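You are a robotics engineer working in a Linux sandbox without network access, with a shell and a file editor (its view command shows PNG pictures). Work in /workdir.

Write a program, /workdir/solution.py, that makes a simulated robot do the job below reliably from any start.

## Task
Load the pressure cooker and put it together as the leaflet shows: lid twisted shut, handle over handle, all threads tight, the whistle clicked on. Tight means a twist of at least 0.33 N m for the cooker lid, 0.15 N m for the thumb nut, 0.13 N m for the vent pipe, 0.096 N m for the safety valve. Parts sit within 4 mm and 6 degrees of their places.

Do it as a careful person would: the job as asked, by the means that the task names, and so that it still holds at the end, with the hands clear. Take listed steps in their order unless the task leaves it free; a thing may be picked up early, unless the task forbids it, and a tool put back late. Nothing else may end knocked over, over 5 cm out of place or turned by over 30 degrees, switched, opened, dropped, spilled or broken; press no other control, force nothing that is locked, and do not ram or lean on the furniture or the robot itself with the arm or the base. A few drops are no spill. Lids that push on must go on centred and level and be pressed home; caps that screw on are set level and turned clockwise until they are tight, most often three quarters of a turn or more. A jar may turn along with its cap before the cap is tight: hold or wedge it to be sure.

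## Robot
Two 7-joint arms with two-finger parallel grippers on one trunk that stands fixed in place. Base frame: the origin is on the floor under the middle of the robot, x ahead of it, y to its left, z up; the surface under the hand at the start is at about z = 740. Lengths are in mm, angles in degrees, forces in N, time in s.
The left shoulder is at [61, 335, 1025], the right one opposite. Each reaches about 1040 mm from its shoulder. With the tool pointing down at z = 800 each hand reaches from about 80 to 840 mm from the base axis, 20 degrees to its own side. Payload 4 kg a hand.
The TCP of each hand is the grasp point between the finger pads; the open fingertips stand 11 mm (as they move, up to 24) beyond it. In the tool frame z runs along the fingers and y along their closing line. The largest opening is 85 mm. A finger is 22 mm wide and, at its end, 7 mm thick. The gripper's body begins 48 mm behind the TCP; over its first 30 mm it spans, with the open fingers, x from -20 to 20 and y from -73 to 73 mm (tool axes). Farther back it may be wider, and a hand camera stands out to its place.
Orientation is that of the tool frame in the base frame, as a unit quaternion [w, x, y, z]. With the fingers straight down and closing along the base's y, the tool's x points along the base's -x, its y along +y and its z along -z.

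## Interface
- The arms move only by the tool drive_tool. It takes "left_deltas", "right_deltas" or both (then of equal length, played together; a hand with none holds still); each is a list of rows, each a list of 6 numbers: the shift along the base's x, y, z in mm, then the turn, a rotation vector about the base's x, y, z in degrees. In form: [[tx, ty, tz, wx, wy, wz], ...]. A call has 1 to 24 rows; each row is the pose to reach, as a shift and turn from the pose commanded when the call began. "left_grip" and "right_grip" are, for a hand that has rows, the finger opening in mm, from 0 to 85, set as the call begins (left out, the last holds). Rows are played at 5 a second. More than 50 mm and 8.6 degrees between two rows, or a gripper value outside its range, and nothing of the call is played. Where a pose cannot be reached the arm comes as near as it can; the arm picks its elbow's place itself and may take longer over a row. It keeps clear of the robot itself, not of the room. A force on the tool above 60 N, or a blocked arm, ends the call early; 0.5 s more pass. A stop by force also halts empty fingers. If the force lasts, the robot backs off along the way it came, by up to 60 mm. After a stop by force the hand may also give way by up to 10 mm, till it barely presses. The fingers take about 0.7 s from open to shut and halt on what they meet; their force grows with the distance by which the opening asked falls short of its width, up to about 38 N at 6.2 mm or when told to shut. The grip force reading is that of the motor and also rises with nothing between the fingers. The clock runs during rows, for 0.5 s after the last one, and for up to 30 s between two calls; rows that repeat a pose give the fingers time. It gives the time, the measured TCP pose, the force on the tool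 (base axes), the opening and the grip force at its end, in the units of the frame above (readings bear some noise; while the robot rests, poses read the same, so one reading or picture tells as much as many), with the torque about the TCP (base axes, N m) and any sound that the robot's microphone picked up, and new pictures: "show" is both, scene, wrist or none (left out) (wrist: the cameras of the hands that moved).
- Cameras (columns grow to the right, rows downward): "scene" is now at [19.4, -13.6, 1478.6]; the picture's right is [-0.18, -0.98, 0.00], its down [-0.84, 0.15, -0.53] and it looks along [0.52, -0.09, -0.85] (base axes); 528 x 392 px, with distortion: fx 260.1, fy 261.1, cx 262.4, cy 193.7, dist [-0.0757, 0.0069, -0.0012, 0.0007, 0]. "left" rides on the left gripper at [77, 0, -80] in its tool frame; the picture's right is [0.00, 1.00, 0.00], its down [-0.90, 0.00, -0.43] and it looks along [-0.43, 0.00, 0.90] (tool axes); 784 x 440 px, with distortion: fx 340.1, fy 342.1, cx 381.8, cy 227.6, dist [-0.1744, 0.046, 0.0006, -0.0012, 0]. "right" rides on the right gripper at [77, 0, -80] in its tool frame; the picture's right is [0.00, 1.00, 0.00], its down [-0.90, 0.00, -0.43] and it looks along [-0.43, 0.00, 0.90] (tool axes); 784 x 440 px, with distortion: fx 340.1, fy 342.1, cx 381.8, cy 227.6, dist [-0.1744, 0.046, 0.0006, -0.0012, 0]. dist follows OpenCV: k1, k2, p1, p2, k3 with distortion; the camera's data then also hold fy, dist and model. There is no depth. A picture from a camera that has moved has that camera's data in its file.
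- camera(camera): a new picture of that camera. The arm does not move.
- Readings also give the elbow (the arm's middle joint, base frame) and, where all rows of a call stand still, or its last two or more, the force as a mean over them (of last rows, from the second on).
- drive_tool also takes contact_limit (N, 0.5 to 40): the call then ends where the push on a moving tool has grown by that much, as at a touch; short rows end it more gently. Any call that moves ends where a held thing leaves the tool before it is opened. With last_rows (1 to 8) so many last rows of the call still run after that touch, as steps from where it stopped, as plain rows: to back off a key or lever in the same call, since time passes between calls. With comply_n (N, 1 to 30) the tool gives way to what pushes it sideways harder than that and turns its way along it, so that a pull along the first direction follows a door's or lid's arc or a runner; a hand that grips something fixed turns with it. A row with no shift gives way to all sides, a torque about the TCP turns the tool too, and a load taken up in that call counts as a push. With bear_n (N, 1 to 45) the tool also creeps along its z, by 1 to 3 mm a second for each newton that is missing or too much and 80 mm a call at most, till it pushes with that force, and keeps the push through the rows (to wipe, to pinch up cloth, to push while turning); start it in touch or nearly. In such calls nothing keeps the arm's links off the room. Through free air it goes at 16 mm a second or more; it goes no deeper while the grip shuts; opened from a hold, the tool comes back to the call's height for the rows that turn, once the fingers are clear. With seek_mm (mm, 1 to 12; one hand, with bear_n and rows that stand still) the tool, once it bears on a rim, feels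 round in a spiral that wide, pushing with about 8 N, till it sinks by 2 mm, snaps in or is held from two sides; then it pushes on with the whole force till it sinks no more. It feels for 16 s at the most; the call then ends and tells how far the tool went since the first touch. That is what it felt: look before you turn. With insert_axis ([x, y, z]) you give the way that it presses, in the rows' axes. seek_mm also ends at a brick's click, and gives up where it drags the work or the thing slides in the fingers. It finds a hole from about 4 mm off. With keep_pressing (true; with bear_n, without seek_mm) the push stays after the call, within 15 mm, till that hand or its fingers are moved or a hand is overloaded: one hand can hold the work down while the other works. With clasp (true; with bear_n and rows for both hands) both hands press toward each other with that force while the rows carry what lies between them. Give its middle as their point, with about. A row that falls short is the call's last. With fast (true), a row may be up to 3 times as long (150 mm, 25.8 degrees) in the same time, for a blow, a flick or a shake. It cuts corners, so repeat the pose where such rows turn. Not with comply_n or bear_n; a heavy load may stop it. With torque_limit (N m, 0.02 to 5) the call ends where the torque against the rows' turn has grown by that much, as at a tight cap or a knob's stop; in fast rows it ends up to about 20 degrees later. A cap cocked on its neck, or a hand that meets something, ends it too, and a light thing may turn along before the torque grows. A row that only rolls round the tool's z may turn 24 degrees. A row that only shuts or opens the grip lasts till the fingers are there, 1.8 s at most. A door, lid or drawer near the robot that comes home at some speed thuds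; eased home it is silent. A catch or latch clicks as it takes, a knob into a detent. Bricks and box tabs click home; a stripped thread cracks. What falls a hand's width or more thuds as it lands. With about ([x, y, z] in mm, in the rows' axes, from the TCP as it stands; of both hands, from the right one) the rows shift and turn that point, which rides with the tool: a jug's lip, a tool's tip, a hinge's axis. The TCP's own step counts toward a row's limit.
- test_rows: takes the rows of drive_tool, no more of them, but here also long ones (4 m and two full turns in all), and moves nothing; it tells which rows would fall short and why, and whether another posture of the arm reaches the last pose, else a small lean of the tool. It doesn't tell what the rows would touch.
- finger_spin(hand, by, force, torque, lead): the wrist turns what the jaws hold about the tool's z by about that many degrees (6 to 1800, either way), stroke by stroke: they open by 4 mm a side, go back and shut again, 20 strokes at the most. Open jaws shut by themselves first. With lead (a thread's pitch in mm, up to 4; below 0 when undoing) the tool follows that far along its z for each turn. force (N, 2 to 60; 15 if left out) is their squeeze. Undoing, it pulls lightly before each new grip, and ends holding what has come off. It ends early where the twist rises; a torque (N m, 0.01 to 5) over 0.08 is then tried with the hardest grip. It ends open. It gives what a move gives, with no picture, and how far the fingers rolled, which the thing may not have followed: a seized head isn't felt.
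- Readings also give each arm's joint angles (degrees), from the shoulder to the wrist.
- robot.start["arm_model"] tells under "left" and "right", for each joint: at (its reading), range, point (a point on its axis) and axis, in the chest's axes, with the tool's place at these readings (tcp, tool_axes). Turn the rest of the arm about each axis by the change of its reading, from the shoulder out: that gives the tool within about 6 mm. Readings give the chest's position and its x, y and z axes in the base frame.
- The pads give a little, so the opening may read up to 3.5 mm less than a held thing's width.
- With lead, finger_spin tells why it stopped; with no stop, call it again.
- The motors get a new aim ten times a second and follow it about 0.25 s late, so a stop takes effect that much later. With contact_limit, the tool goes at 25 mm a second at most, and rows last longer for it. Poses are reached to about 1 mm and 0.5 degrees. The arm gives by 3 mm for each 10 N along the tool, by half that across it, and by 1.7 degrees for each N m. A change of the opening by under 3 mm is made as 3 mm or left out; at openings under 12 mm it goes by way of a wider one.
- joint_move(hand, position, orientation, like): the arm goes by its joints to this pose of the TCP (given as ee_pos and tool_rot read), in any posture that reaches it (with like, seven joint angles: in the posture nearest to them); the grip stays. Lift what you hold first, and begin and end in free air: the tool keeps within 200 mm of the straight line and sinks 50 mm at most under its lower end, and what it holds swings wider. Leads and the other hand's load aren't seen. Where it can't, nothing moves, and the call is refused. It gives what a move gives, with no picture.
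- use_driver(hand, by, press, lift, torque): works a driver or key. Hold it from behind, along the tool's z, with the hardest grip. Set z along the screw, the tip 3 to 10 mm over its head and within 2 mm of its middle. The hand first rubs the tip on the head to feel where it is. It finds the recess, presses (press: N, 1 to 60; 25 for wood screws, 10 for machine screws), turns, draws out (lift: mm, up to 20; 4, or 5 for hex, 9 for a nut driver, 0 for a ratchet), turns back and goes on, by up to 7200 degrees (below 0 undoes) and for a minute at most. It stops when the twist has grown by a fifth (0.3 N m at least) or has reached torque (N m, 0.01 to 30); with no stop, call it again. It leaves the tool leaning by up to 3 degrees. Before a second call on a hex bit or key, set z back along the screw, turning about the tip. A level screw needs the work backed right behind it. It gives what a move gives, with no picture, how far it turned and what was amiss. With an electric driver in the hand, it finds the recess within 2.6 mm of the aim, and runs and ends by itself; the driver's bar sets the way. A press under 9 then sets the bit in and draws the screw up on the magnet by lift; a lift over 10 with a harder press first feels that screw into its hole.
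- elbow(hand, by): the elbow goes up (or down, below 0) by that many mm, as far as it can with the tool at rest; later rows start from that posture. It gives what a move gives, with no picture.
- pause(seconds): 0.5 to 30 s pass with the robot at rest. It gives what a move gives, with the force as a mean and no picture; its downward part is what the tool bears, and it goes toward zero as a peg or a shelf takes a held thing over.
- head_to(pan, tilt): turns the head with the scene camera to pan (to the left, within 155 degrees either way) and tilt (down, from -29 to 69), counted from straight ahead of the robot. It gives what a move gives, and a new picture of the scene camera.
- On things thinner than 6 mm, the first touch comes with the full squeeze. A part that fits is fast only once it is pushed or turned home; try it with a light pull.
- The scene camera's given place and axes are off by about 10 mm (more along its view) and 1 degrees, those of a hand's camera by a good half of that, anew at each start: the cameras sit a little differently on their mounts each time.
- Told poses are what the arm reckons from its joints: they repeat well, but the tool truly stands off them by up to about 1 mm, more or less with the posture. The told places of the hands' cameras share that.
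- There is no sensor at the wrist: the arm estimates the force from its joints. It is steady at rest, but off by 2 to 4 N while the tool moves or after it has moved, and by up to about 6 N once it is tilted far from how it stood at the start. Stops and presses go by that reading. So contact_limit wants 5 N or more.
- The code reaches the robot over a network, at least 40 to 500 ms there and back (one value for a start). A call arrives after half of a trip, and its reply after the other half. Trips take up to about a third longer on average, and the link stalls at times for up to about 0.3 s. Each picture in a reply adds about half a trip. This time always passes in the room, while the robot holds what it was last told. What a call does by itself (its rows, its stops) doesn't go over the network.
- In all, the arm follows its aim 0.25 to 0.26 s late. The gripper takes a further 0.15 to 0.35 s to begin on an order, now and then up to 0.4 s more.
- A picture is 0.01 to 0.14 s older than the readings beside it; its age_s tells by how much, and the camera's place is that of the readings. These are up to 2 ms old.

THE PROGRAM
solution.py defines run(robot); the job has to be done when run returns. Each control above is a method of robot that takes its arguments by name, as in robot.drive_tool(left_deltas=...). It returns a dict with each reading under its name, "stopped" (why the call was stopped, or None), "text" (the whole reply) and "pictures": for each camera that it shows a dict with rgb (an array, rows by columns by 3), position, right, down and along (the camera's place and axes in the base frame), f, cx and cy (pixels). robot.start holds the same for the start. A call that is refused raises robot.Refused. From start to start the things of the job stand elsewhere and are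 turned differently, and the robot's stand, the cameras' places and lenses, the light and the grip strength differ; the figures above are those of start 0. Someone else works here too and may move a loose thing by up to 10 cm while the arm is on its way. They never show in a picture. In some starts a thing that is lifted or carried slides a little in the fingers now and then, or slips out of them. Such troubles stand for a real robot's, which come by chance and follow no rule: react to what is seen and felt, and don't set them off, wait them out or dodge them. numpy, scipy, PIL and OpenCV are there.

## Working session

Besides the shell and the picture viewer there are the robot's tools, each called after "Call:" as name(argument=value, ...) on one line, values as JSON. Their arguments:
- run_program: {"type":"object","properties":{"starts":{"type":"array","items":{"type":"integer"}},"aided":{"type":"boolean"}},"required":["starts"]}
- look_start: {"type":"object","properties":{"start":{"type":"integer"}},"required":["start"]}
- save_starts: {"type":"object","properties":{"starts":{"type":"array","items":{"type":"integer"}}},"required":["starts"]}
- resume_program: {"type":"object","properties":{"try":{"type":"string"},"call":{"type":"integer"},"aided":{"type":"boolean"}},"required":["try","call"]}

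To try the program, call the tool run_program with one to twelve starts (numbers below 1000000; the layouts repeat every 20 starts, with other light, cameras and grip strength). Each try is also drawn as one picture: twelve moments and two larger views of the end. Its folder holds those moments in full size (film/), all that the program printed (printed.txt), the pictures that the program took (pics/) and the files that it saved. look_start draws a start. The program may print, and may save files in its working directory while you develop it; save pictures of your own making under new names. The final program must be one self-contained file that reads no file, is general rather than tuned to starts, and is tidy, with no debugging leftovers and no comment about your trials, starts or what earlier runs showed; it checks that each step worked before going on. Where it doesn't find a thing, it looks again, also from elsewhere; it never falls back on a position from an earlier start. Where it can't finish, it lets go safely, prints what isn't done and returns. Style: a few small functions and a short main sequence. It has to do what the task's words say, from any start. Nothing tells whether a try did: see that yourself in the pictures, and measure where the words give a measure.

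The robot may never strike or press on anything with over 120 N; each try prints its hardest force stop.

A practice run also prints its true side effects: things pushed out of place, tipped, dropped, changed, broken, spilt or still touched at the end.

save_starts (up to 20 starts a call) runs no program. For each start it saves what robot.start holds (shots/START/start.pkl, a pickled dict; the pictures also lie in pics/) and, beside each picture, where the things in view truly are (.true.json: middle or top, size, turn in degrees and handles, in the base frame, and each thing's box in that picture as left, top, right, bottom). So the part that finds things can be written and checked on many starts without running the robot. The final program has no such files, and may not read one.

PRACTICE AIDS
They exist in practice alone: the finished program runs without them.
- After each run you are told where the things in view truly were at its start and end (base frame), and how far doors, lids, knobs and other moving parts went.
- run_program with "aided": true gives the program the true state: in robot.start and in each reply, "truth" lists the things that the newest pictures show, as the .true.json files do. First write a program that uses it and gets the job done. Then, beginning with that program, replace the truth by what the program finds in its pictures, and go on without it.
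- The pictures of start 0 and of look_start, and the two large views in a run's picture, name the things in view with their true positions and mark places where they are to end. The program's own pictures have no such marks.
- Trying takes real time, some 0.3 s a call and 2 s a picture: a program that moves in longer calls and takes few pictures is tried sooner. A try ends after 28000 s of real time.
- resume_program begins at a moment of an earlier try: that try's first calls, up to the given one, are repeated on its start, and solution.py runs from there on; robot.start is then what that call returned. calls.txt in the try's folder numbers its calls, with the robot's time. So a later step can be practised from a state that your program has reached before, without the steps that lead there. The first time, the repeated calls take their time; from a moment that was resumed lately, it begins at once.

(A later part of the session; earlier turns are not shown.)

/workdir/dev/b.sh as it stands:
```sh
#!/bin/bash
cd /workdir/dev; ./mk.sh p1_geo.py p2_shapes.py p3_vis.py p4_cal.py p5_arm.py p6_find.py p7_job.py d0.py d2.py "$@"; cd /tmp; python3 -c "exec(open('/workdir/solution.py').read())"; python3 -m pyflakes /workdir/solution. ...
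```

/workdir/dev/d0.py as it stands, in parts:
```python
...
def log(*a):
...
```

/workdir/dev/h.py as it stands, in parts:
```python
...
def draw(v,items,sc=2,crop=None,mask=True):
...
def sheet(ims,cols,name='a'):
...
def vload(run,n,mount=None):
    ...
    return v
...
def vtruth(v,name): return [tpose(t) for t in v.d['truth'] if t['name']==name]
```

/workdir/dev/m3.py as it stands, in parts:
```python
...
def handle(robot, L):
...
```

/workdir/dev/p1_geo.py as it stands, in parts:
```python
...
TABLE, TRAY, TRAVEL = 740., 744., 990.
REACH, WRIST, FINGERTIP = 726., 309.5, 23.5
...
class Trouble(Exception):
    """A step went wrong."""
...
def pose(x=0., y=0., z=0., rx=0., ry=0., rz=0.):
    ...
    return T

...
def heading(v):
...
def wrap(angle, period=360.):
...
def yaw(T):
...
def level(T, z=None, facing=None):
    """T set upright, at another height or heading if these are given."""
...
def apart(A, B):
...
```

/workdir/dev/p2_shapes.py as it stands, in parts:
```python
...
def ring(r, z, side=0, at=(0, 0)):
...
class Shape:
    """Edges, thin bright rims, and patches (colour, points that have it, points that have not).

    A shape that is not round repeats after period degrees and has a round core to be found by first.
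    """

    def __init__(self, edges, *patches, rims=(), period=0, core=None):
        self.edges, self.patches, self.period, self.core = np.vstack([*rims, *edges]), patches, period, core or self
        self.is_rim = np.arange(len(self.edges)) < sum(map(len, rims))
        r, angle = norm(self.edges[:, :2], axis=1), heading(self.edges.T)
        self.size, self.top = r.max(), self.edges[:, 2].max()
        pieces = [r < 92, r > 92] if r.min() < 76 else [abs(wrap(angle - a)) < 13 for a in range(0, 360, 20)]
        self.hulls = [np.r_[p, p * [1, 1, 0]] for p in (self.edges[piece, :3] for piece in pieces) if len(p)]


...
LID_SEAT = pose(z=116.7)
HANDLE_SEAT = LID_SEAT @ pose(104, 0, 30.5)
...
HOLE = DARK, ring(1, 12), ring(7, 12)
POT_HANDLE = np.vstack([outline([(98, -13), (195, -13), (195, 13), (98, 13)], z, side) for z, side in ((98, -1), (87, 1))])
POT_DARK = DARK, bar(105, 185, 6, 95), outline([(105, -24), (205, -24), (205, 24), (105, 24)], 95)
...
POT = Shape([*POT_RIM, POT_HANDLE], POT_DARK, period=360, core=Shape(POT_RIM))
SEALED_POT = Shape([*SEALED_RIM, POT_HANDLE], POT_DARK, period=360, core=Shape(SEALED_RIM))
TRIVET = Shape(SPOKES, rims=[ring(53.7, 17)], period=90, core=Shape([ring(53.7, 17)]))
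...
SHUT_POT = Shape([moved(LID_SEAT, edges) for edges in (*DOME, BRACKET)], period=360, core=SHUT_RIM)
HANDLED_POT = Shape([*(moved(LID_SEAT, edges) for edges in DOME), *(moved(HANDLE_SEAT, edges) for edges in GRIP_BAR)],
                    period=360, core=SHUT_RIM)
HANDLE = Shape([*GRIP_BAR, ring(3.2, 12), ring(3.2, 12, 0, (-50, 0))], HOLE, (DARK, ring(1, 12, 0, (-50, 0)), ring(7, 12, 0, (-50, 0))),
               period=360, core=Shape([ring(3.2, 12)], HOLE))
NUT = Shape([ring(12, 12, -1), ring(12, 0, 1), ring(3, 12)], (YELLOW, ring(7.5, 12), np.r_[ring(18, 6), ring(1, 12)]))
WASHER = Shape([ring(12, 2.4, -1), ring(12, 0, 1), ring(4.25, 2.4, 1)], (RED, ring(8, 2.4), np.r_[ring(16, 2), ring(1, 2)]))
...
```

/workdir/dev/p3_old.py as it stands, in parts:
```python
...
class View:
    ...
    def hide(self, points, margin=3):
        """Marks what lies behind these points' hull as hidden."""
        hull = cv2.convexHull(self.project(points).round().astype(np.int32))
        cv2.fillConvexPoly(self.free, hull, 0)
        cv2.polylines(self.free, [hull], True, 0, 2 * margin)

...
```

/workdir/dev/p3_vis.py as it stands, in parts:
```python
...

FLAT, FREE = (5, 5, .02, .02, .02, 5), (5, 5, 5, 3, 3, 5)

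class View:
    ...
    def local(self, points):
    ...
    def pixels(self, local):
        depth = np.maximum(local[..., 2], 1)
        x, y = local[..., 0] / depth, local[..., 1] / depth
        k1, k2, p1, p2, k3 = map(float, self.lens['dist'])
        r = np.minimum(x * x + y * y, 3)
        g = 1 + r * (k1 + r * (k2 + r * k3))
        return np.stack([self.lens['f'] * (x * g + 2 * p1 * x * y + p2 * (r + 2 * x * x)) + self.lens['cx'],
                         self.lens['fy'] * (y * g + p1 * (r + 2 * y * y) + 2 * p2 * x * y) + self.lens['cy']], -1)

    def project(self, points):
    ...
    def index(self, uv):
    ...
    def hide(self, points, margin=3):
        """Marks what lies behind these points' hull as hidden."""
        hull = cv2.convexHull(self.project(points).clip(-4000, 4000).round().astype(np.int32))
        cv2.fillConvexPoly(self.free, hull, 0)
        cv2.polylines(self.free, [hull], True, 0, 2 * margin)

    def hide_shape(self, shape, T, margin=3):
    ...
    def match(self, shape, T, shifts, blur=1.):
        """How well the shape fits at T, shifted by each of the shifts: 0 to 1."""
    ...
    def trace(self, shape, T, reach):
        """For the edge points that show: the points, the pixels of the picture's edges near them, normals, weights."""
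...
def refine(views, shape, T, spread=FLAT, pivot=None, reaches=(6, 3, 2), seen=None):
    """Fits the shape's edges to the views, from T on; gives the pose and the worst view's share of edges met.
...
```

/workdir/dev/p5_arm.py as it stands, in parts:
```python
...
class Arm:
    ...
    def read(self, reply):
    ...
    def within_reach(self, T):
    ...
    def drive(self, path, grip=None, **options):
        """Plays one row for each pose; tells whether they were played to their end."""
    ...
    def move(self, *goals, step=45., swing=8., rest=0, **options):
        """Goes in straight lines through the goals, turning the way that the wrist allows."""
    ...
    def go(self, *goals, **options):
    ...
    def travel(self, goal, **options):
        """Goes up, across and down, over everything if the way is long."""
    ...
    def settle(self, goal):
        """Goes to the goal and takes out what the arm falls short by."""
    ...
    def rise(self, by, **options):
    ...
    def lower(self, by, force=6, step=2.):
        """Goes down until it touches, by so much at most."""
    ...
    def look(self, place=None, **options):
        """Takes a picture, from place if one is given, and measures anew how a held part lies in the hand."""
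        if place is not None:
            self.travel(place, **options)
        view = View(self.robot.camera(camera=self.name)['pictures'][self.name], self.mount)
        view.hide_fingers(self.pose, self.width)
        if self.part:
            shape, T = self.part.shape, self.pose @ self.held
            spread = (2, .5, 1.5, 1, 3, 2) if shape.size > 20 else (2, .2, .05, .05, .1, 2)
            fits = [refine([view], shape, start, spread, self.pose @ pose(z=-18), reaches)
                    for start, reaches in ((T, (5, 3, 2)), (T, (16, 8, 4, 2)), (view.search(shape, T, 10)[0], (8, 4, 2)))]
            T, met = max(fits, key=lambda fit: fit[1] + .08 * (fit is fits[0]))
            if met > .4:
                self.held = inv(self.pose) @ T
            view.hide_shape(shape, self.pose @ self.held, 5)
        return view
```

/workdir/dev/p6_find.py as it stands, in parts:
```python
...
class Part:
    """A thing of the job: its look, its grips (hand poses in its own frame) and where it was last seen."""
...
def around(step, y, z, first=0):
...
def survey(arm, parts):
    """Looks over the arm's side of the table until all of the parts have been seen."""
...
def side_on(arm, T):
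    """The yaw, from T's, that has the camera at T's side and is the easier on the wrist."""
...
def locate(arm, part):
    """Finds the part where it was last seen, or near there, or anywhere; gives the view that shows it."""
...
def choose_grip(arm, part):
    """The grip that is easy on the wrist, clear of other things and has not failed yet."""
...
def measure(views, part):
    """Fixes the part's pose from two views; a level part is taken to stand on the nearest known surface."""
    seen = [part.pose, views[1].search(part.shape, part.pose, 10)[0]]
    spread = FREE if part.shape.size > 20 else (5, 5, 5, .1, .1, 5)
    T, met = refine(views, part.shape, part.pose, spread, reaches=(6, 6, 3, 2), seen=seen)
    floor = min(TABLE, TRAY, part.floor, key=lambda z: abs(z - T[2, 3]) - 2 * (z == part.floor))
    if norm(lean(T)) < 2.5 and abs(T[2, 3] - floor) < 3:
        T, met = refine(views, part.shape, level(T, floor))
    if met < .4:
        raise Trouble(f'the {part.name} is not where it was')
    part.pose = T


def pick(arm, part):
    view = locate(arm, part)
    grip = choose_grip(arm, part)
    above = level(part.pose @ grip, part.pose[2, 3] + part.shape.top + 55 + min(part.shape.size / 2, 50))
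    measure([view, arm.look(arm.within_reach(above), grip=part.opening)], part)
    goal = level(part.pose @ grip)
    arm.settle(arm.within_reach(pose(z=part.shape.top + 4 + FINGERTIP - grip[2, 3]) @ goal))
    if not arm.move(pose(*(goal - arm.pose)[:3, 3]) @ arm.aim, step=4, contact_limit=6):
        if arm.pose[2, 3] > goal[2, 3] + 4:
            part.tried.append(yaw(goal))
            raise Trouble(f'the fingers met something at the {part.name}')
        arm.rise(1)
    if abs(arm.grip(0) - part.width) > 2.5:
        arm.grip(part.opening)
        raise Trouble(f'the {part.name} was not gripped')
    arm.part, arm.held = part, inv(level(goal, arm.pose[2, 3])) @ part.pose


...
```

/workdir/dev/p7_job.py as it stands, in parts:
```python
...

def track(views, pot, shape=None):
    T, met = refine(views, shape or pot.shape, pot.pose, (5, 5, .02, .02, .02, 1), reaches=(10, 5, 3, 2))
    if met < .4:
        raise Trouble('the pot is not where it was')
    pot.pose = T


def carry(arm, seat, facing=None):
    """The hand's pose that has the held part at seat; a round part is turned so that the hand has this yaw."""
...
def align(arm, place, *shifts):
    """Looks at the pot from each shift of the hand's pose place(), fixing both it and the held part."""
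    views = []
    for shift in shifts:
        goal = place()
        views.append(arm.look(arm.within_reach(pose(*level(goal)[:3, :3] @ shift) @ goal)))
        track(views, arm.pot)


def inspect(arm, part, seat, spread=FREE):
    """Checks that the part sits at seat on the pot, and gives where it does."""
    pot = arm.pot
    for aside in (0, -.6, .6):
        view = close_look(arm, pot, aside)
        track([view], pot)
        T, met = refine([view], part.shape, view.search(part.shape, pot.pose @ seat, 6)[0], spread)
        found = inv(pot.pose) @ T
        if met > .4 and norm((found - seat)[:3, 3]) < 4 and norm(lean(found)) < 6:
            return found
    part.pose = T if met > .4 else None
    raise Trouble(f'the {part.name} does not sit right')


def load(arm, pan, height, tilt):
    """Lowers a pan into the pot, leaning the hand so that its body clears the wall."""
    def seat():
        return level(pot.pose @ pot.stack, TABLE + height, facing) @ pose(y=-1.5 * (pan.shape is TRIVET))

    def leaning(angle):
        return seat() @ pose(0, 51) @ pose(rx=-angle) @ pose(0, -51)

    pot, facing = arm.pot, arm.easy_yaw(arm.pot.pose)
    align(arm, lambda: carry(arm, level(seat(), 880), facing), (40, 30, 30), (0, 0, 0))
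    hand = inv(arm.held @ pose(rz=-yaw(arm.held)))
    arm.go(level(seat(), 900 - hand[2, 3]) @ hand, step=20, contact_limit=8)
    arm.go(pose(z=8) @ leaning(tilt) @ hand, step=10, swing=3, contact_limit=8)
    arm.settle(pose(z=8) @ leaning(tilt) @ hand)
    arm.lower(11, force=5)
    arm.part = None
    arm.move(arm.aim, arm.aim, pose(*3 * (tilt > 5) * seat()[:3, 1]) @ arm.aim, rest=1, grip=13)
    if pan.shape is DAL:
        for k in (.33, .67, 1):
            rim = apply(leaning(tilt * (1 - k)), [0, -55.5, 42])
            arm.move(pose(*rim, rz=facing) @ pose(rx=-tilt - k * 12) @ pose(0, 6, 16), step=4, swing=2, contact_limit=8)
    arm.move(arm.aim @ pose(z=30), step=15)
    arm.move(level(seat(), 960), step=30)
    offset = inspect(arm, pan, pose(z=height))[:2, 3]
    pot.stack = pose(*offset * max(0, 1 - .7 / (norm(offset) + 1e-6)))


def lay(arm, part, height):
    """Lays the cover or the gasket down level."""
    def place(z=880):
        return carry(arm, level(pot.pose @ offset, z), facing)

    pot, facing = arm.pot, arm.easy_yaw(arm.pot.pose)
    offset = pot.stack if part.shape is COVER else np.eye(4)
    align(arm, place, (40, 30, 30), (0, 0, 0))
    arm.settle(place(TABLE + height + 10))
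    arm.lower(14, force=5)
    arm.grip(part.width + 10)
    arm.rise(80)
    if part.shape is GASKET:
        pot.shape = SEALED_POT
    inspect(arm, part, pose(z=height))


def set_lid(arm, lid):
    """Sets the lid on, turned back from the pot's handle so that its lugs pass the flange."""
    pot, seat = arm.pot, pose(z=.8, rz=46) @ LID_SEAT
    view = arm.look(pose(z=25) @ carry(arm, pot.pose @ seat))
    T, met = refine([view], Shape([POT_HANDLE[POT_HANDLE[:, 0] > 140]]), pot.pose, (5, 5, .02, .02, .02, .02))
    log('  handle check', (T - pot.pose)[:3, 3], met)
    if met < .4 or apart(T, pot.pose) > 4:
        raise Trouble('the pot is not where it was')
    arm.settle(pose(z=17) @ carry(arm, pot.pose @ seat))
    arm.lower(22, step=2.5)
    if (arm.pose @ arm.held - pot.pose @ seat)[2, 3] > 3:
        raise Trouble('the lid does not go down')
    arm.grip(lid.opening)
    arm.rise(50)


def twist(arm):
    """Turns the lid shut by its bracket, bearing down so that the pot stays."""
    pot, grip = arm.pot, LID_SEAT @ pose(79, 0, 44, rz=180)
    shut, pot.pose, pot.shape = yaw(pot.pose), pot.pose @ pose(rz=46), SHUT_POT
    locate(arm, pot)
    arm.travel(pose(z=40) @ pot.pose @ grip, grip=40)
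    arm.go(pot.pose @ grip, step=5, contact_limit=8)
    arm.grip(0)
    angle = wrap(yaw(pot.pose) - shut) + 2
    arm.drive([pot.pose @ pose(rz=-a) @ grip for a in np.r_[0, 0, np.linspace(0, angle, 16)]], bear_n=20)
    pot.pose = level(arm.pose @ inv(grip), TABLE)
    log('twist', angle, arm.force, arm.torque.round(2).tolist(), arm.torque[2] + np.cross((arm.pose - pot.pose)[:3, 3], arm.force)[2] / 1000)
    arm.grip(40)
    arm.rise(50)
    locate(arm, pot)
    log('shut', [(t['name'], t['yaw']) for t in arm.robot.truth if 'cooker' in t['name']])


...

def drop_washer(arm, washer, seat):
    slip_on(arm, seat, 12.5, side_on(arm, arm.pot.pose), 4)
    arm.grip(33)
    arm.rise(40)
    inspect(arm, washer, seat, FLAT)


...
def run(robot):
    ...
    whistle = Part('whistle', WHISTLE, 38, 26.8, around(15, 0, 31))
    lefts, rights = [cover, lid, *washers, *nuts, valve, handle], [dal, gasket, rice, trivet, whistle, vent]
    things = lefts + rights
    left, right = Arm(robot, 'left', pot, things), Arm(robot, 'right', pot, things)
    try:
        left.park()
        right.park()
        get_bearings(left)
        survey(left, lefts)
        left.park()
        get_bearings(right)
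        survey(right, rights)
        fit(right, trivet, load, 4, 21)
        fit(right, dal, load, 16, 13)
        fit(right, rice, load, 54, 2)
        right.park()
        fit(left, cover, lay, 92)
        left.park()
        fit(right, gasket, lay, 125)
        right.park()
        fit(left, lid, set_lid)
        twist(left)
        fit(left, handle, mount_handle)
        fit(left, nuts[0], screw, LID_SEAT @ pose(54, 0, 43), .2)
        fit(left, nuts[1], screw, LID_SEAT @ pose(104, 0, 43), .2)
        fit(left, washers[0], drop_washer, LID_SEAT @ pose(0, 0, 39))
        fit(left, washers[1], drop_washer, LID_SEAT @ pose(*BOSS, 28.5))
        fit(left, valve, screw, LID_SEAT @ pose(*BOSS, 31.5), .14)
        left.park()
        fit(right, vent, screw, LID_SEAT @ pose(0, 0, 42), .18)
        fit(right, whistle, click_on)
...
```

```bash
cd /workdir; python3 - <<'E'
import pickle
d=pickle.load(open('shots/0/start.pkl','rb'))
for s in ('left','right'):
    print(s,[j['range'] for j in d['arm_model'][s]['joints']] if 'joints' in d['arm_model'][s] else d['arm_model'][s])
E
sed -n '/^#22[3-6] /,/^#227/p' runs/022_start0/log.txt | grep 'joint angles\|^#\|allow' | grep -v right | cut -c1-200; cat dev/m5.py | head -80
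```

```text
left {'at': [13.73, 20.39, -24.69, 72.68, 8.36, 88.65, 142.69], 'range': [[-175.0, 175.0], [-126.0, 126.0], [-175.0, 175.0], [2.0, 145.0], [-175.0, 175.0], [-117.0, 117.0], [-175.0, 175.0]], 'point': [[60.0, 330.0, -128.4], [61.3, 335.2, 0.0], [134.0, 324.0, 197.2], [201.4, 301.6, 395.3], [363.5, 170.4, 391.4], [447.7, 106.2, 388.9], [447.6, 106.0, 221.5]], 'axis': [[0.0, 0.0, -1.0], [0.2374, 0.9714, 0.0], [0.3385, -0.0827, 0.9373], [0.5961, 0.7896, -0.1455], [0.7958, -0.6051, -0.0232], [0.6052, 0.7961, -0.0002], [0.0001, -0.0003, -1.0]], 'slides': [False, False, False, False, False, False, False], 'tcp': [447.6, 106.0, 79.4], 'tool_axes': [[-1.0, -0.0011, -0.0001], [-0.0011, 1.0, -0.0003], [0.0001, -0.0003, -1.0]]}
right {'at': [-44.2, 32.17, -79.07, 91.18, 31.82, 83.12, 142.95], 'range': [[-175.0, 175.0], [-126.0, 126.0], [-175.0, 175.0], [2.0, 145.0], [-175.0, 175.0], [-117.0, 117.0], [-175.0, 175.0]], 'point': [[60.0, -330.0, -128.4], [56.3, -333.9, 0.0], [132.1, -416.5, 178.1], [209.5, -490.0, 359.5], [371.5, -360.5, 338.2], [455.2, -296.8, 325.6], [455.4, -296.7, 158.2]], 'axis': [[0.0, 0.0, 1.0], [0.6971, 0.717, 0.0], [-0.3817, 0.3712, -0.8465], [-0.4638, 0.7153, 0.5228], [-0.7915, -0.5996, 0.1183], [-0.604, 0.797, -0.001], [-0.0018, -0.0001, 1.0]], 'slides': [False, False, False, False, False, False, False], 'tcp': [455.7, -296.7, 16.1], 'tool_axes': [[-1.0, -0.0019, -0.0018], [-0.0019, 1.0, 0.0001], [0.0018, 0.0001, -1.0]]}
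#223 drive_tool {'left_deltas': ([-27.4, -56.4, -24.3, 0.0, 0.0, -54.3], 9)}
left_joint angles: [27.8, 53.4, -41.8, 49.1, 32.5, 86.0, 122.2]
left joints allow a turn about the tool's z of: [60.0, -330.0]
#224 camera {'camera': 'left'}
#225 drive_tool {'left_deltas': ([1.4, 0.4, -28.2, 0.0, 0.0, 0.0], 3)}
left_joint angles: [27.1, 54.0, -41.4, 51.4, 32.8, 83.1, 121.7]
left joints allow a turn about the tool's z of: [60.0, -330.0]
#226 camera {'camera': 'left'}
#227 drive_tool {'left_deltas': ([0.8, 0.2, -3.1, 0.0, 0.0, 0.0], 3)}
def lidpose(robot, cam='scene', save=None):
    c, yaw = truth(robot, 'cooker lid', cam, save)
    return at_height(c - 18 * toward(yaw + 90), 856.7), yaw + 90
def settle(a, p, R):
    a.move(p, R)
    for i in range(3):
        e = p - a.p
        if np.linalg.norm(e[:2]) < .25: break
        a.shift(e)
def spin(a, **kw):
    a.read(a.robot.finger_spin(hand=a.name, **kw)); a.aim = a.p, a.R; st(a, 'spun')
def small(robot, a, name, z0, tip, seat, top, torque=None, hexa=False, k=0, gw=0):
    a.move([400, 300 * a.side, 980], down(90 * a.side))
    ts = [t for t in robot.camera(camera=a.name)['truth'] if t['name'] == name and t['centre'][2] < 800]
    c, yaw = np.array(ts[0]['centre']), ts[0]['yaw']
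    T = down(90 * a.side + (wrap(yaw + 90 - 90 * a.side, 60) if hexa else 0))
    if 'washer' in name: T = down(yaw + 180)
    h = tip + 23.3
    g = at_height(c, z0 + h)
    a.move(g + 40 * UP, T, grip=38); a.move(g, step=15); a.grip(gw); st(a, name)
    a.move(at_height(g, 980), step=30)
    T = down(90 * a.side)
    a.move(at_height(seat, 980), T)
    settle(a, at_height(seat, top + 3 + h), T); shot(a, name[:5] + '%d_over' % k)
    a.move(seat + (h - 3) * UP, step=1.5, contact_limit=6); print('  above seat', a.p[2] - h - seat[2]); shot(a, name[:5] + '%d_touch' % k)
    if 'whistle' in name:
        for i in range(9):
            a.shift(-2 * UP, hold=2); st(a); truth(robot, name, a.name)
            if a.force[2] > 45: break
    if torque:
        for i in range(5):
            spin(a, by=1800, force=20, torque=torque, lead=1.25); print('  above seat', a.p[2] - h - seat[2])
            if 'stopped' in a.reply['text']: print(a.reply['stopped'], [k for k in a.reply if not k.startswith(('left', 'right'))]); break
    a.grip(38); a.shift(50 * UP)
    for t in robot.camera(camera=a.name)['truth']:
        if t['name'] == name and t['centre'][2] > 800: print('   TRUE', t['name'], t['centre'], t['yaw'], t['tilt'], t['foot_top_z'])
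    shot(a, name[:5] + '%d_on' % k)
def run(robot):
    robot = Spy(robot)
    L, R = Arm(robot, 'left'), Arm(robot, 'right')
    P, b = np.array([409.6, -90.7, 856.7]), -13.3
    at = lambda x, y, z: P + turn(0, 0, b) @ [x, y, z]
    print(at(54, 0, 42.5), at(104, 0, 42.5), at(-35, 35, 28.5))
    small(robot, L, 'fibre washer', 752, -.5, at(0, 0, 39), P[2] + 51.5)
    L.home()
    small(robot, R, 'vent pipe', 744, 3, at(0, 0, 41.5), P[2] + 51.5, .19, True)
    small(robot, R, 'whistle weight', 744, 8, at(0, 0, 56), P[2] + 74)
    R.home()
```

```bash
cd /workdir/dev
python3 - <<'E'
import re
def sub(f,a,b,n=1):
    s=open(f).read(); assert s.count(a)>=1,(f,a); open(f,'w').write(s.replace(a,b) if n==0 else s.replace(a,b,n))
sub('p3_vis.py',"depth = np.maximum(local[..., 2], 1)","depth = np.maximum(local[..., 2], 20)")
sub('p3_vis.py',"self.project(points).clip(-4000, 4000).round()","self.project(points).round()")
sub('p2_shapes.py','''    A shape that is not round repeats after period degrees and has a round core to be found by first.
    """

    def __init__(self, edges, *patches, rims=(), period=0, core=None):
''','''    A shape that is not round repeats after period degrees and has a round core to be found by first.
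    sway tells by about how many degrees it may lie tilted about its x and its y.
    """

    def __init__(self, edges, *patches, rims=(), period=0, core=None, sway=(3, 3)):
''')
sub('p2_shapes.py',"        pieces = [r < 92","        self.sway = sway if self.size > 20 else (.1, .1)\n        pieces = [r < 92")
sub('p2_shapes.py',"period=360, core=Shape([ring(3.2, 12)], HOLE))","period=360, core=Shape([ring(3.2, 12)], HOLE), sway=(.3, 3))")
sub('p2_shapes.py',"SEALED_POT = Shape(","HANDLE_END = Shape([POT_HANDLE[POT_HANDLE[:, 0] > 140]], POT_DARK)\nSEALED_POT = Shape(")
sub('p3_vis.py',"FLAT, FREE = (5, 5, .02, .02, .02, 5), (5, 5, 5, 3, 3, 5)","FLAT = 5, 5, .02, .02, .02, 5")
sub('p5_arm.py',"spread = (2, .5, 1.5, 1, 3, 2) if shape.size > 20 else (2, .2, .05, .05, .1, 2)","spread = (2, .5, 1.5, shape.sway[0] / 3, 3, 2) if shape.size > 20 else (2, .2, .05, .05, .1, 2)")
sub('p6_find.py',"""    spread = FREE if part.shape.size > 20 else (5, 5, 5, .1, .1, 5)
    T, met = refine(views, part.shape, part.pose, spread, reaches=(6, 6, 3, 2), seen=seen)
""","""    T, met = refine(views, part.shape, part.pose, (5, 5, 5, *part.shape.sway, 5), reaches=(6, 6, 3, 2), seen=seen)
""")
sub('p6_find.py','''def pick(arm, part):
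    view = locate(arm, part)
    grip = choose_grip(arm, part)
    above = level(part.pose @ grip, part.pose[2, 3] + part.shape.top + 55 + min(part.shape.size / 2, 50))
    measure([view, arm.look(arm.within_reach(above), grip=part.opening)], part)
    goal = level(part.pose @ grip)
''','''def drag_clear(arm, handle):
    """Draws the handle off a tray's rim under the shut fingertips; the washers' rail tells where the tray is."""
    rail = next(thing.pose for thing in arm.things if thing.shape is WASHER)
    way = np.sign((inv(handle.pose) @ rail)[1, 3]) * (1 if handle.pose[2, 3] > TABLE + 2 else -1)
    top = level(handle.pose @ choose_grip(arm, handle), handle.pose[2, 3] + HANDLE.top + FINGERTIP)
    arm.travel(pose(z=8) @ top, grip=0)
    arm.lower(14, force=5)
    arm.drive([pose(*way * d * handle.pose[:3, 1]) @ arm.aim for d in np.r_[0, 0, 0, 0, 4:25:4]], bear_n=8)
    arm.rise(40)
    handle.tried.clear()


def pick(arm, part):
    view = locate(arm, part)
    grip = choose_grip(arm, part)
    above = level(part.pose @ grip, part.pose[2, 3] + part.shape.top + 55 + min(part.shape.size / 2, 50))
    measure([view, arm.look(arm.within_reach(above), grip=part.opening)], part)
    if part.shape is HANDLE and part.tried and part.pose[2, 3] < TRAY + 2:
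        drag_clear(arm, part)
        return pick(arm, part)
    goal = level(part.pose @ grip)
''')
sub('p6_find.py','''    if abs(arm.grip(0) - part.width) > 2.5:
        arm.grip(part.opening)
''','''    if abs(arm.grip(0) - part.width) > 2:
        part.tried.append(yaw(goal))
        arm.grip(part.opening)
''')
sub('p7_job.py','''    views = []
    for shift in shifts:
        goal = place()
        views.append(arm.look(arm.within_reach(pose(*level(goal)[:3, :3] @ shift) @ goal)))
        track(views, arm.pot)
''','''    views, pot = [], arm.pot
    for shift in shifts:
        goal = place()
        view = arm.look(arm.within_reach(pose(*level(goal)[:3, :3] @ shift) @ goal))
        if not views or len(view.trace(pot.shape, pot.pose, 3)[0]) > .22 * len(pot.shape.edges):
            views.append(view)
            track(views, pot)
''')
sub('p7_job.py','''def track(views, pot, shape=None):
    T, met = refine(views, shape or pot.shape,''','''def track(views, pot):
    T, met = refine(views, pot.shape,''')
sub('p7_job.py','''def inspect(arm, part, seat, spread=FREE):
    """Checks that the part sits at seat on the pot, and gives where it does."""
    pot = arm.pot
''','''def inspect(arm, part, seat):
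    """Checks that the part sits at seat on the pot, and gives where it does."""
    pot, spread = arm.pot, (5, 5, 5, *part.shape.sway, 5) if part.shape.size > 20 else FLAT
''')
sub('p7_job.py',", seat, FLAT)",", seat)",0)
sub('p7_job.py','''def load(arm, pan, height, tilt):
    """Lowers a pan into the pot, leaning the hand so that its body clears the wall."""
    def seat():
        return level(pot.pose @ pot.stack, TABLE + height, facing) @ pose(y=-1.5 * (pan.shape is TRIVET))
''','''def load(arm, pan, height, tilt, creep):
    """Lowers a pan into the pot, leaning the hand so that its body clears the wall; let go, the pan creeps a little."""
    def seat():
        return level(pot.pose @ pot.stack, TABLE + height, facing) @ pose(y=-creep)
''')
sub('p7_job.py',"arm.move(arm.aim, arm.aim, pose(*3 * (tilt > 5) * seat()[:3, 1]) @ arm.aim, rest=1, grip=13)","arm.move(pose(*3 * (tilt > 5) * seat()[:3, 1]) @ arm.aim, rest=2, grip=13)")
sub('p7_job.py','''    offset = inspect(arm, pan, pose(z=height))[:2, 3]
    pot.stack = pose(*offset * max(0, 1 - .7 / (norm(offset) + 1e-6)))
''','''    pot.stack = pose(*inspect(arm, pan, pose(z=height))[:2, 3] / 2)
''')
sub('p7_job.py',"align(arm, place, (40, 30, 30), (0, 0, 0))","align(arm, place, (35, 30 + arm.held[1, 3] / 2, 35), (0, 0, 0))")
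sub('p7_job.py',"Shape([POT_HANDLE[POT_HANDLE[:, 0] > 140]])","HANDLE_END")
s=open('p7_job.py').read()
a=s.index('def twist(arm):'); b=s.index('def drop_washer')
s=s[:a]+'''def lid_angle(arm):
    """By how many degrees the lid stands turned back from the pot's handle."""
    view = locate(arm, arm.pot)
    T = max((arm.pot.pose @ pose(rz=-a) for a in range(-8, 56)), key=lambda T: view.match(HANDLE_END, T, np.zeros((1, 3)), 1.5))
    return wrap(yaw(arm.pot.pose) - yaw(refine([view], HANDLE_END, T, (.02, .02, .02, .02, .02, 3))[0]))


def turn_lid(arm, angle):
    """Turns the lid clockwise by its bracket, bearing down so that the pot holds; gives the twist at the end."""
    pot = arm.pot
    grip = LID_SEAT @ pose(79, 0, 44 if pot.shape is SHUT_POT else 56, rz=180)
    arm.travel(pose(z=40) @ pot.pose @ grip, grip=42)
    arm.go(pot.pose @ grip, step=5, contact_limit=8)
    arm.grip(0)
    arm.drive([pot.pose @ pose(rz=-a) @ grip for a in np.r_[0, 0, np.linspace(0, angle, 16)]], bear_n=20)
    pot.pose = level(arm.pose @ inv(grip), TABLE)
    torque = arm.torque[2] + np.cross((arm.pose - pot.pose)[:3, 3], arm.force)[2] / 1000
    arm.grip(42)
    arm.rise(50)
    return torque


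def shut_lid(arm):
    angle = lid_angle(arm)
    for _ in range(4):
        torque = turn_lid(arm, max(angle, 0) + 2)
        angle = lid_angle(arm)
        log('shut', angle, torque, [(t['name'], t['yaw']) for t in arm.robot.truth if 'cooker' in t['name']])
        if angle < 3 and torque > .45:
            return
    raise Trouble('the lid is not shut tight')


def slip_on(arm, seat, stud, entered):
    """Lowers the held part over a stud of this height, feeling for it; entered is the most that may then be left."""
    def place():
        return carry(arm, pot.pose @ seat, None if long else yaw(pot.pose) + side_on(arm, pot.pose))

    pot, long = arm.pot, arm.part.shape is HANDLE
    align(arm, place, ((inv(place()) @ pot.pose)[0, 3] + 50, 50, 70) if long else (0, 0, stud + 30), (0, 0, stud + 4))
    for miss in ((0, 0), (.8, 0), (-.8, 0), (0, .7), (0, -.7), (1.6, 0), (-1.6, 0)):
        arm.settle(pose(z=stud + 3) @ place() @ pose(*miss))
        arm.lower(stud + 6, step=1.5)
        gap = (arm.pose - place())[2, 3]
        log('  slip', miss, 'gap %.1f' % gap, arm.force, (inv(place()) @ arm.pose)[:3, 3])
        if gap < entered:
            return
        arm.rise(3)
    raise Trouble(f'the {arm.part.name} does not go onto its stud')


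def mount_handle(arm, handle):
    slip_on(arm, HANDLE_SEAT, 22, 5)
    arm.grip(42)
    arm.rise(50)
    arm.pot.shape = HANDLED_POT
    inspect(arm, handle, HANDLE_SEAT)


'''+s[b:]
s=s.replace(", side_on(arm, arm.pot.pose),",",")
s=s.replace('''    arm.grip(lid.opening)
    arm.rise(50)
''','''    arm.grip(lid.opening)
    arm.rise(50)
    pot.pose, pot.shape = pot.pose @ pose(rz=46), SHUT_POT
''')
s=s.replace("        twist(left)\n","        shut_lid(left)\n")
s=s.replace("trivet, load, 4, 21)","trivet, load, 4, 21, 2.2)").replace("dal, load, 16, 13)","dal, load, 16, 13, .5)").replace("rice, load, 54, 2)","rice, load, 54, 2, .8)")
s=s.replace('''def run(robot):
    pot = Part('pot', POT, 30, 12, around(15, -81, 141.5), TABLE)
''','''def bring_near(left, right):
    """Drags the empty pot by its rim until each hand can reach its places over the lid."""
    pot = left.pot
    for _ in range(4):
        goal = pot.pose
        for arm, place in 2 * ((left, pose(116, 0, 225)), (right, pose(z=255))):
            goal = arm.within_reach(goal @ place) @ inv(place)
        if apart(goal, pot.pose) < 8:
            return
        way = heading((inv(pot.pose) @ goal)[:3, 3])
        pot.grips = [pose(rz=way) @ pose(81, 0, 141.5, rz=a) for a in (-90, 90)]
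        try:
            pick(left, pot)
            left.move(pose(*(goal - pot.pose)[:2, 3]) @ left.aim, step=6)
            pot.pose = level(left.pose @ left.held, TABLE)
        except Trouble as trouble:
            print(trouble)
        left.grip(pot.opening)
        left.rise(50)
        locate(left, pot)
    raise Trouble('the pot is out of reach')


def run(robot):
    pot = Part('pot', POT, 30, 12, [], TABLE)
''')
s=s.replace("        survey(left, lefts)\n","        survey(left, lefts)\n        bring_near(left, right)\n")
open('p7_job.py','w').write(s)
E
grep -n FREE p*.py | grep -v old; ./b.sh
cat > /tmp/a.py <<'E'
exec(open('/workdir/dev/h.py').read())
v=vload('022_start0',245)
P=pose(413,-88,740)
print(v.free.mean()); v.hide_shape(HANDLED_POT,P); print(v.free.mean())
ims=[draw(v,[],1)]
for r,n in (('022_start0',203),('022_start0',211),('022_start5',206),('022_start13',226),('022_start18',203)):
    v=vload(r,n); L=vtruth(v,'cooker lid')[0]@inv(LID_SEAT); L=refine([v],SHUT_POT,level(L,740))[0]
    T=max((L @ pose(rz=-a) for a in range(-8, 56)), key=lambda T: v.match(HANDLE_END, T, np.zeros((1, 3)), 1.5))
    T,m=refine([v], HANDLE_END, T, (.02, .02, .02, .02, .02, 3))
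    print(r,n,wrap(yaw(L)-yaw(T)),m,yaw(vtruth(v,'cooker lid')[0])-yaw(vtruth(v,'pressure cooker')[0]))
    ims.append(draw(v,[(HANDLE_END,T),(SHUT_POT,L)],1))
sheet(ims,2)
E
python3 /tmp/a.py
```

```text
0.8461937615955473
0.8461937615955473
022_start0 203 45.69759593022252 0.9523809523809523 46.00000000000001
022_start0 211 0.5537117577733 0.7941176470588235 1.0
022_start5 206 1.1173122883610915 0.7647058823529411 1.0
022_start13 226 1.6828028059126154 0.8529411764705882 1.0
022_start18 203 0.9575666757201873 0.7941176470588235 1.0
```

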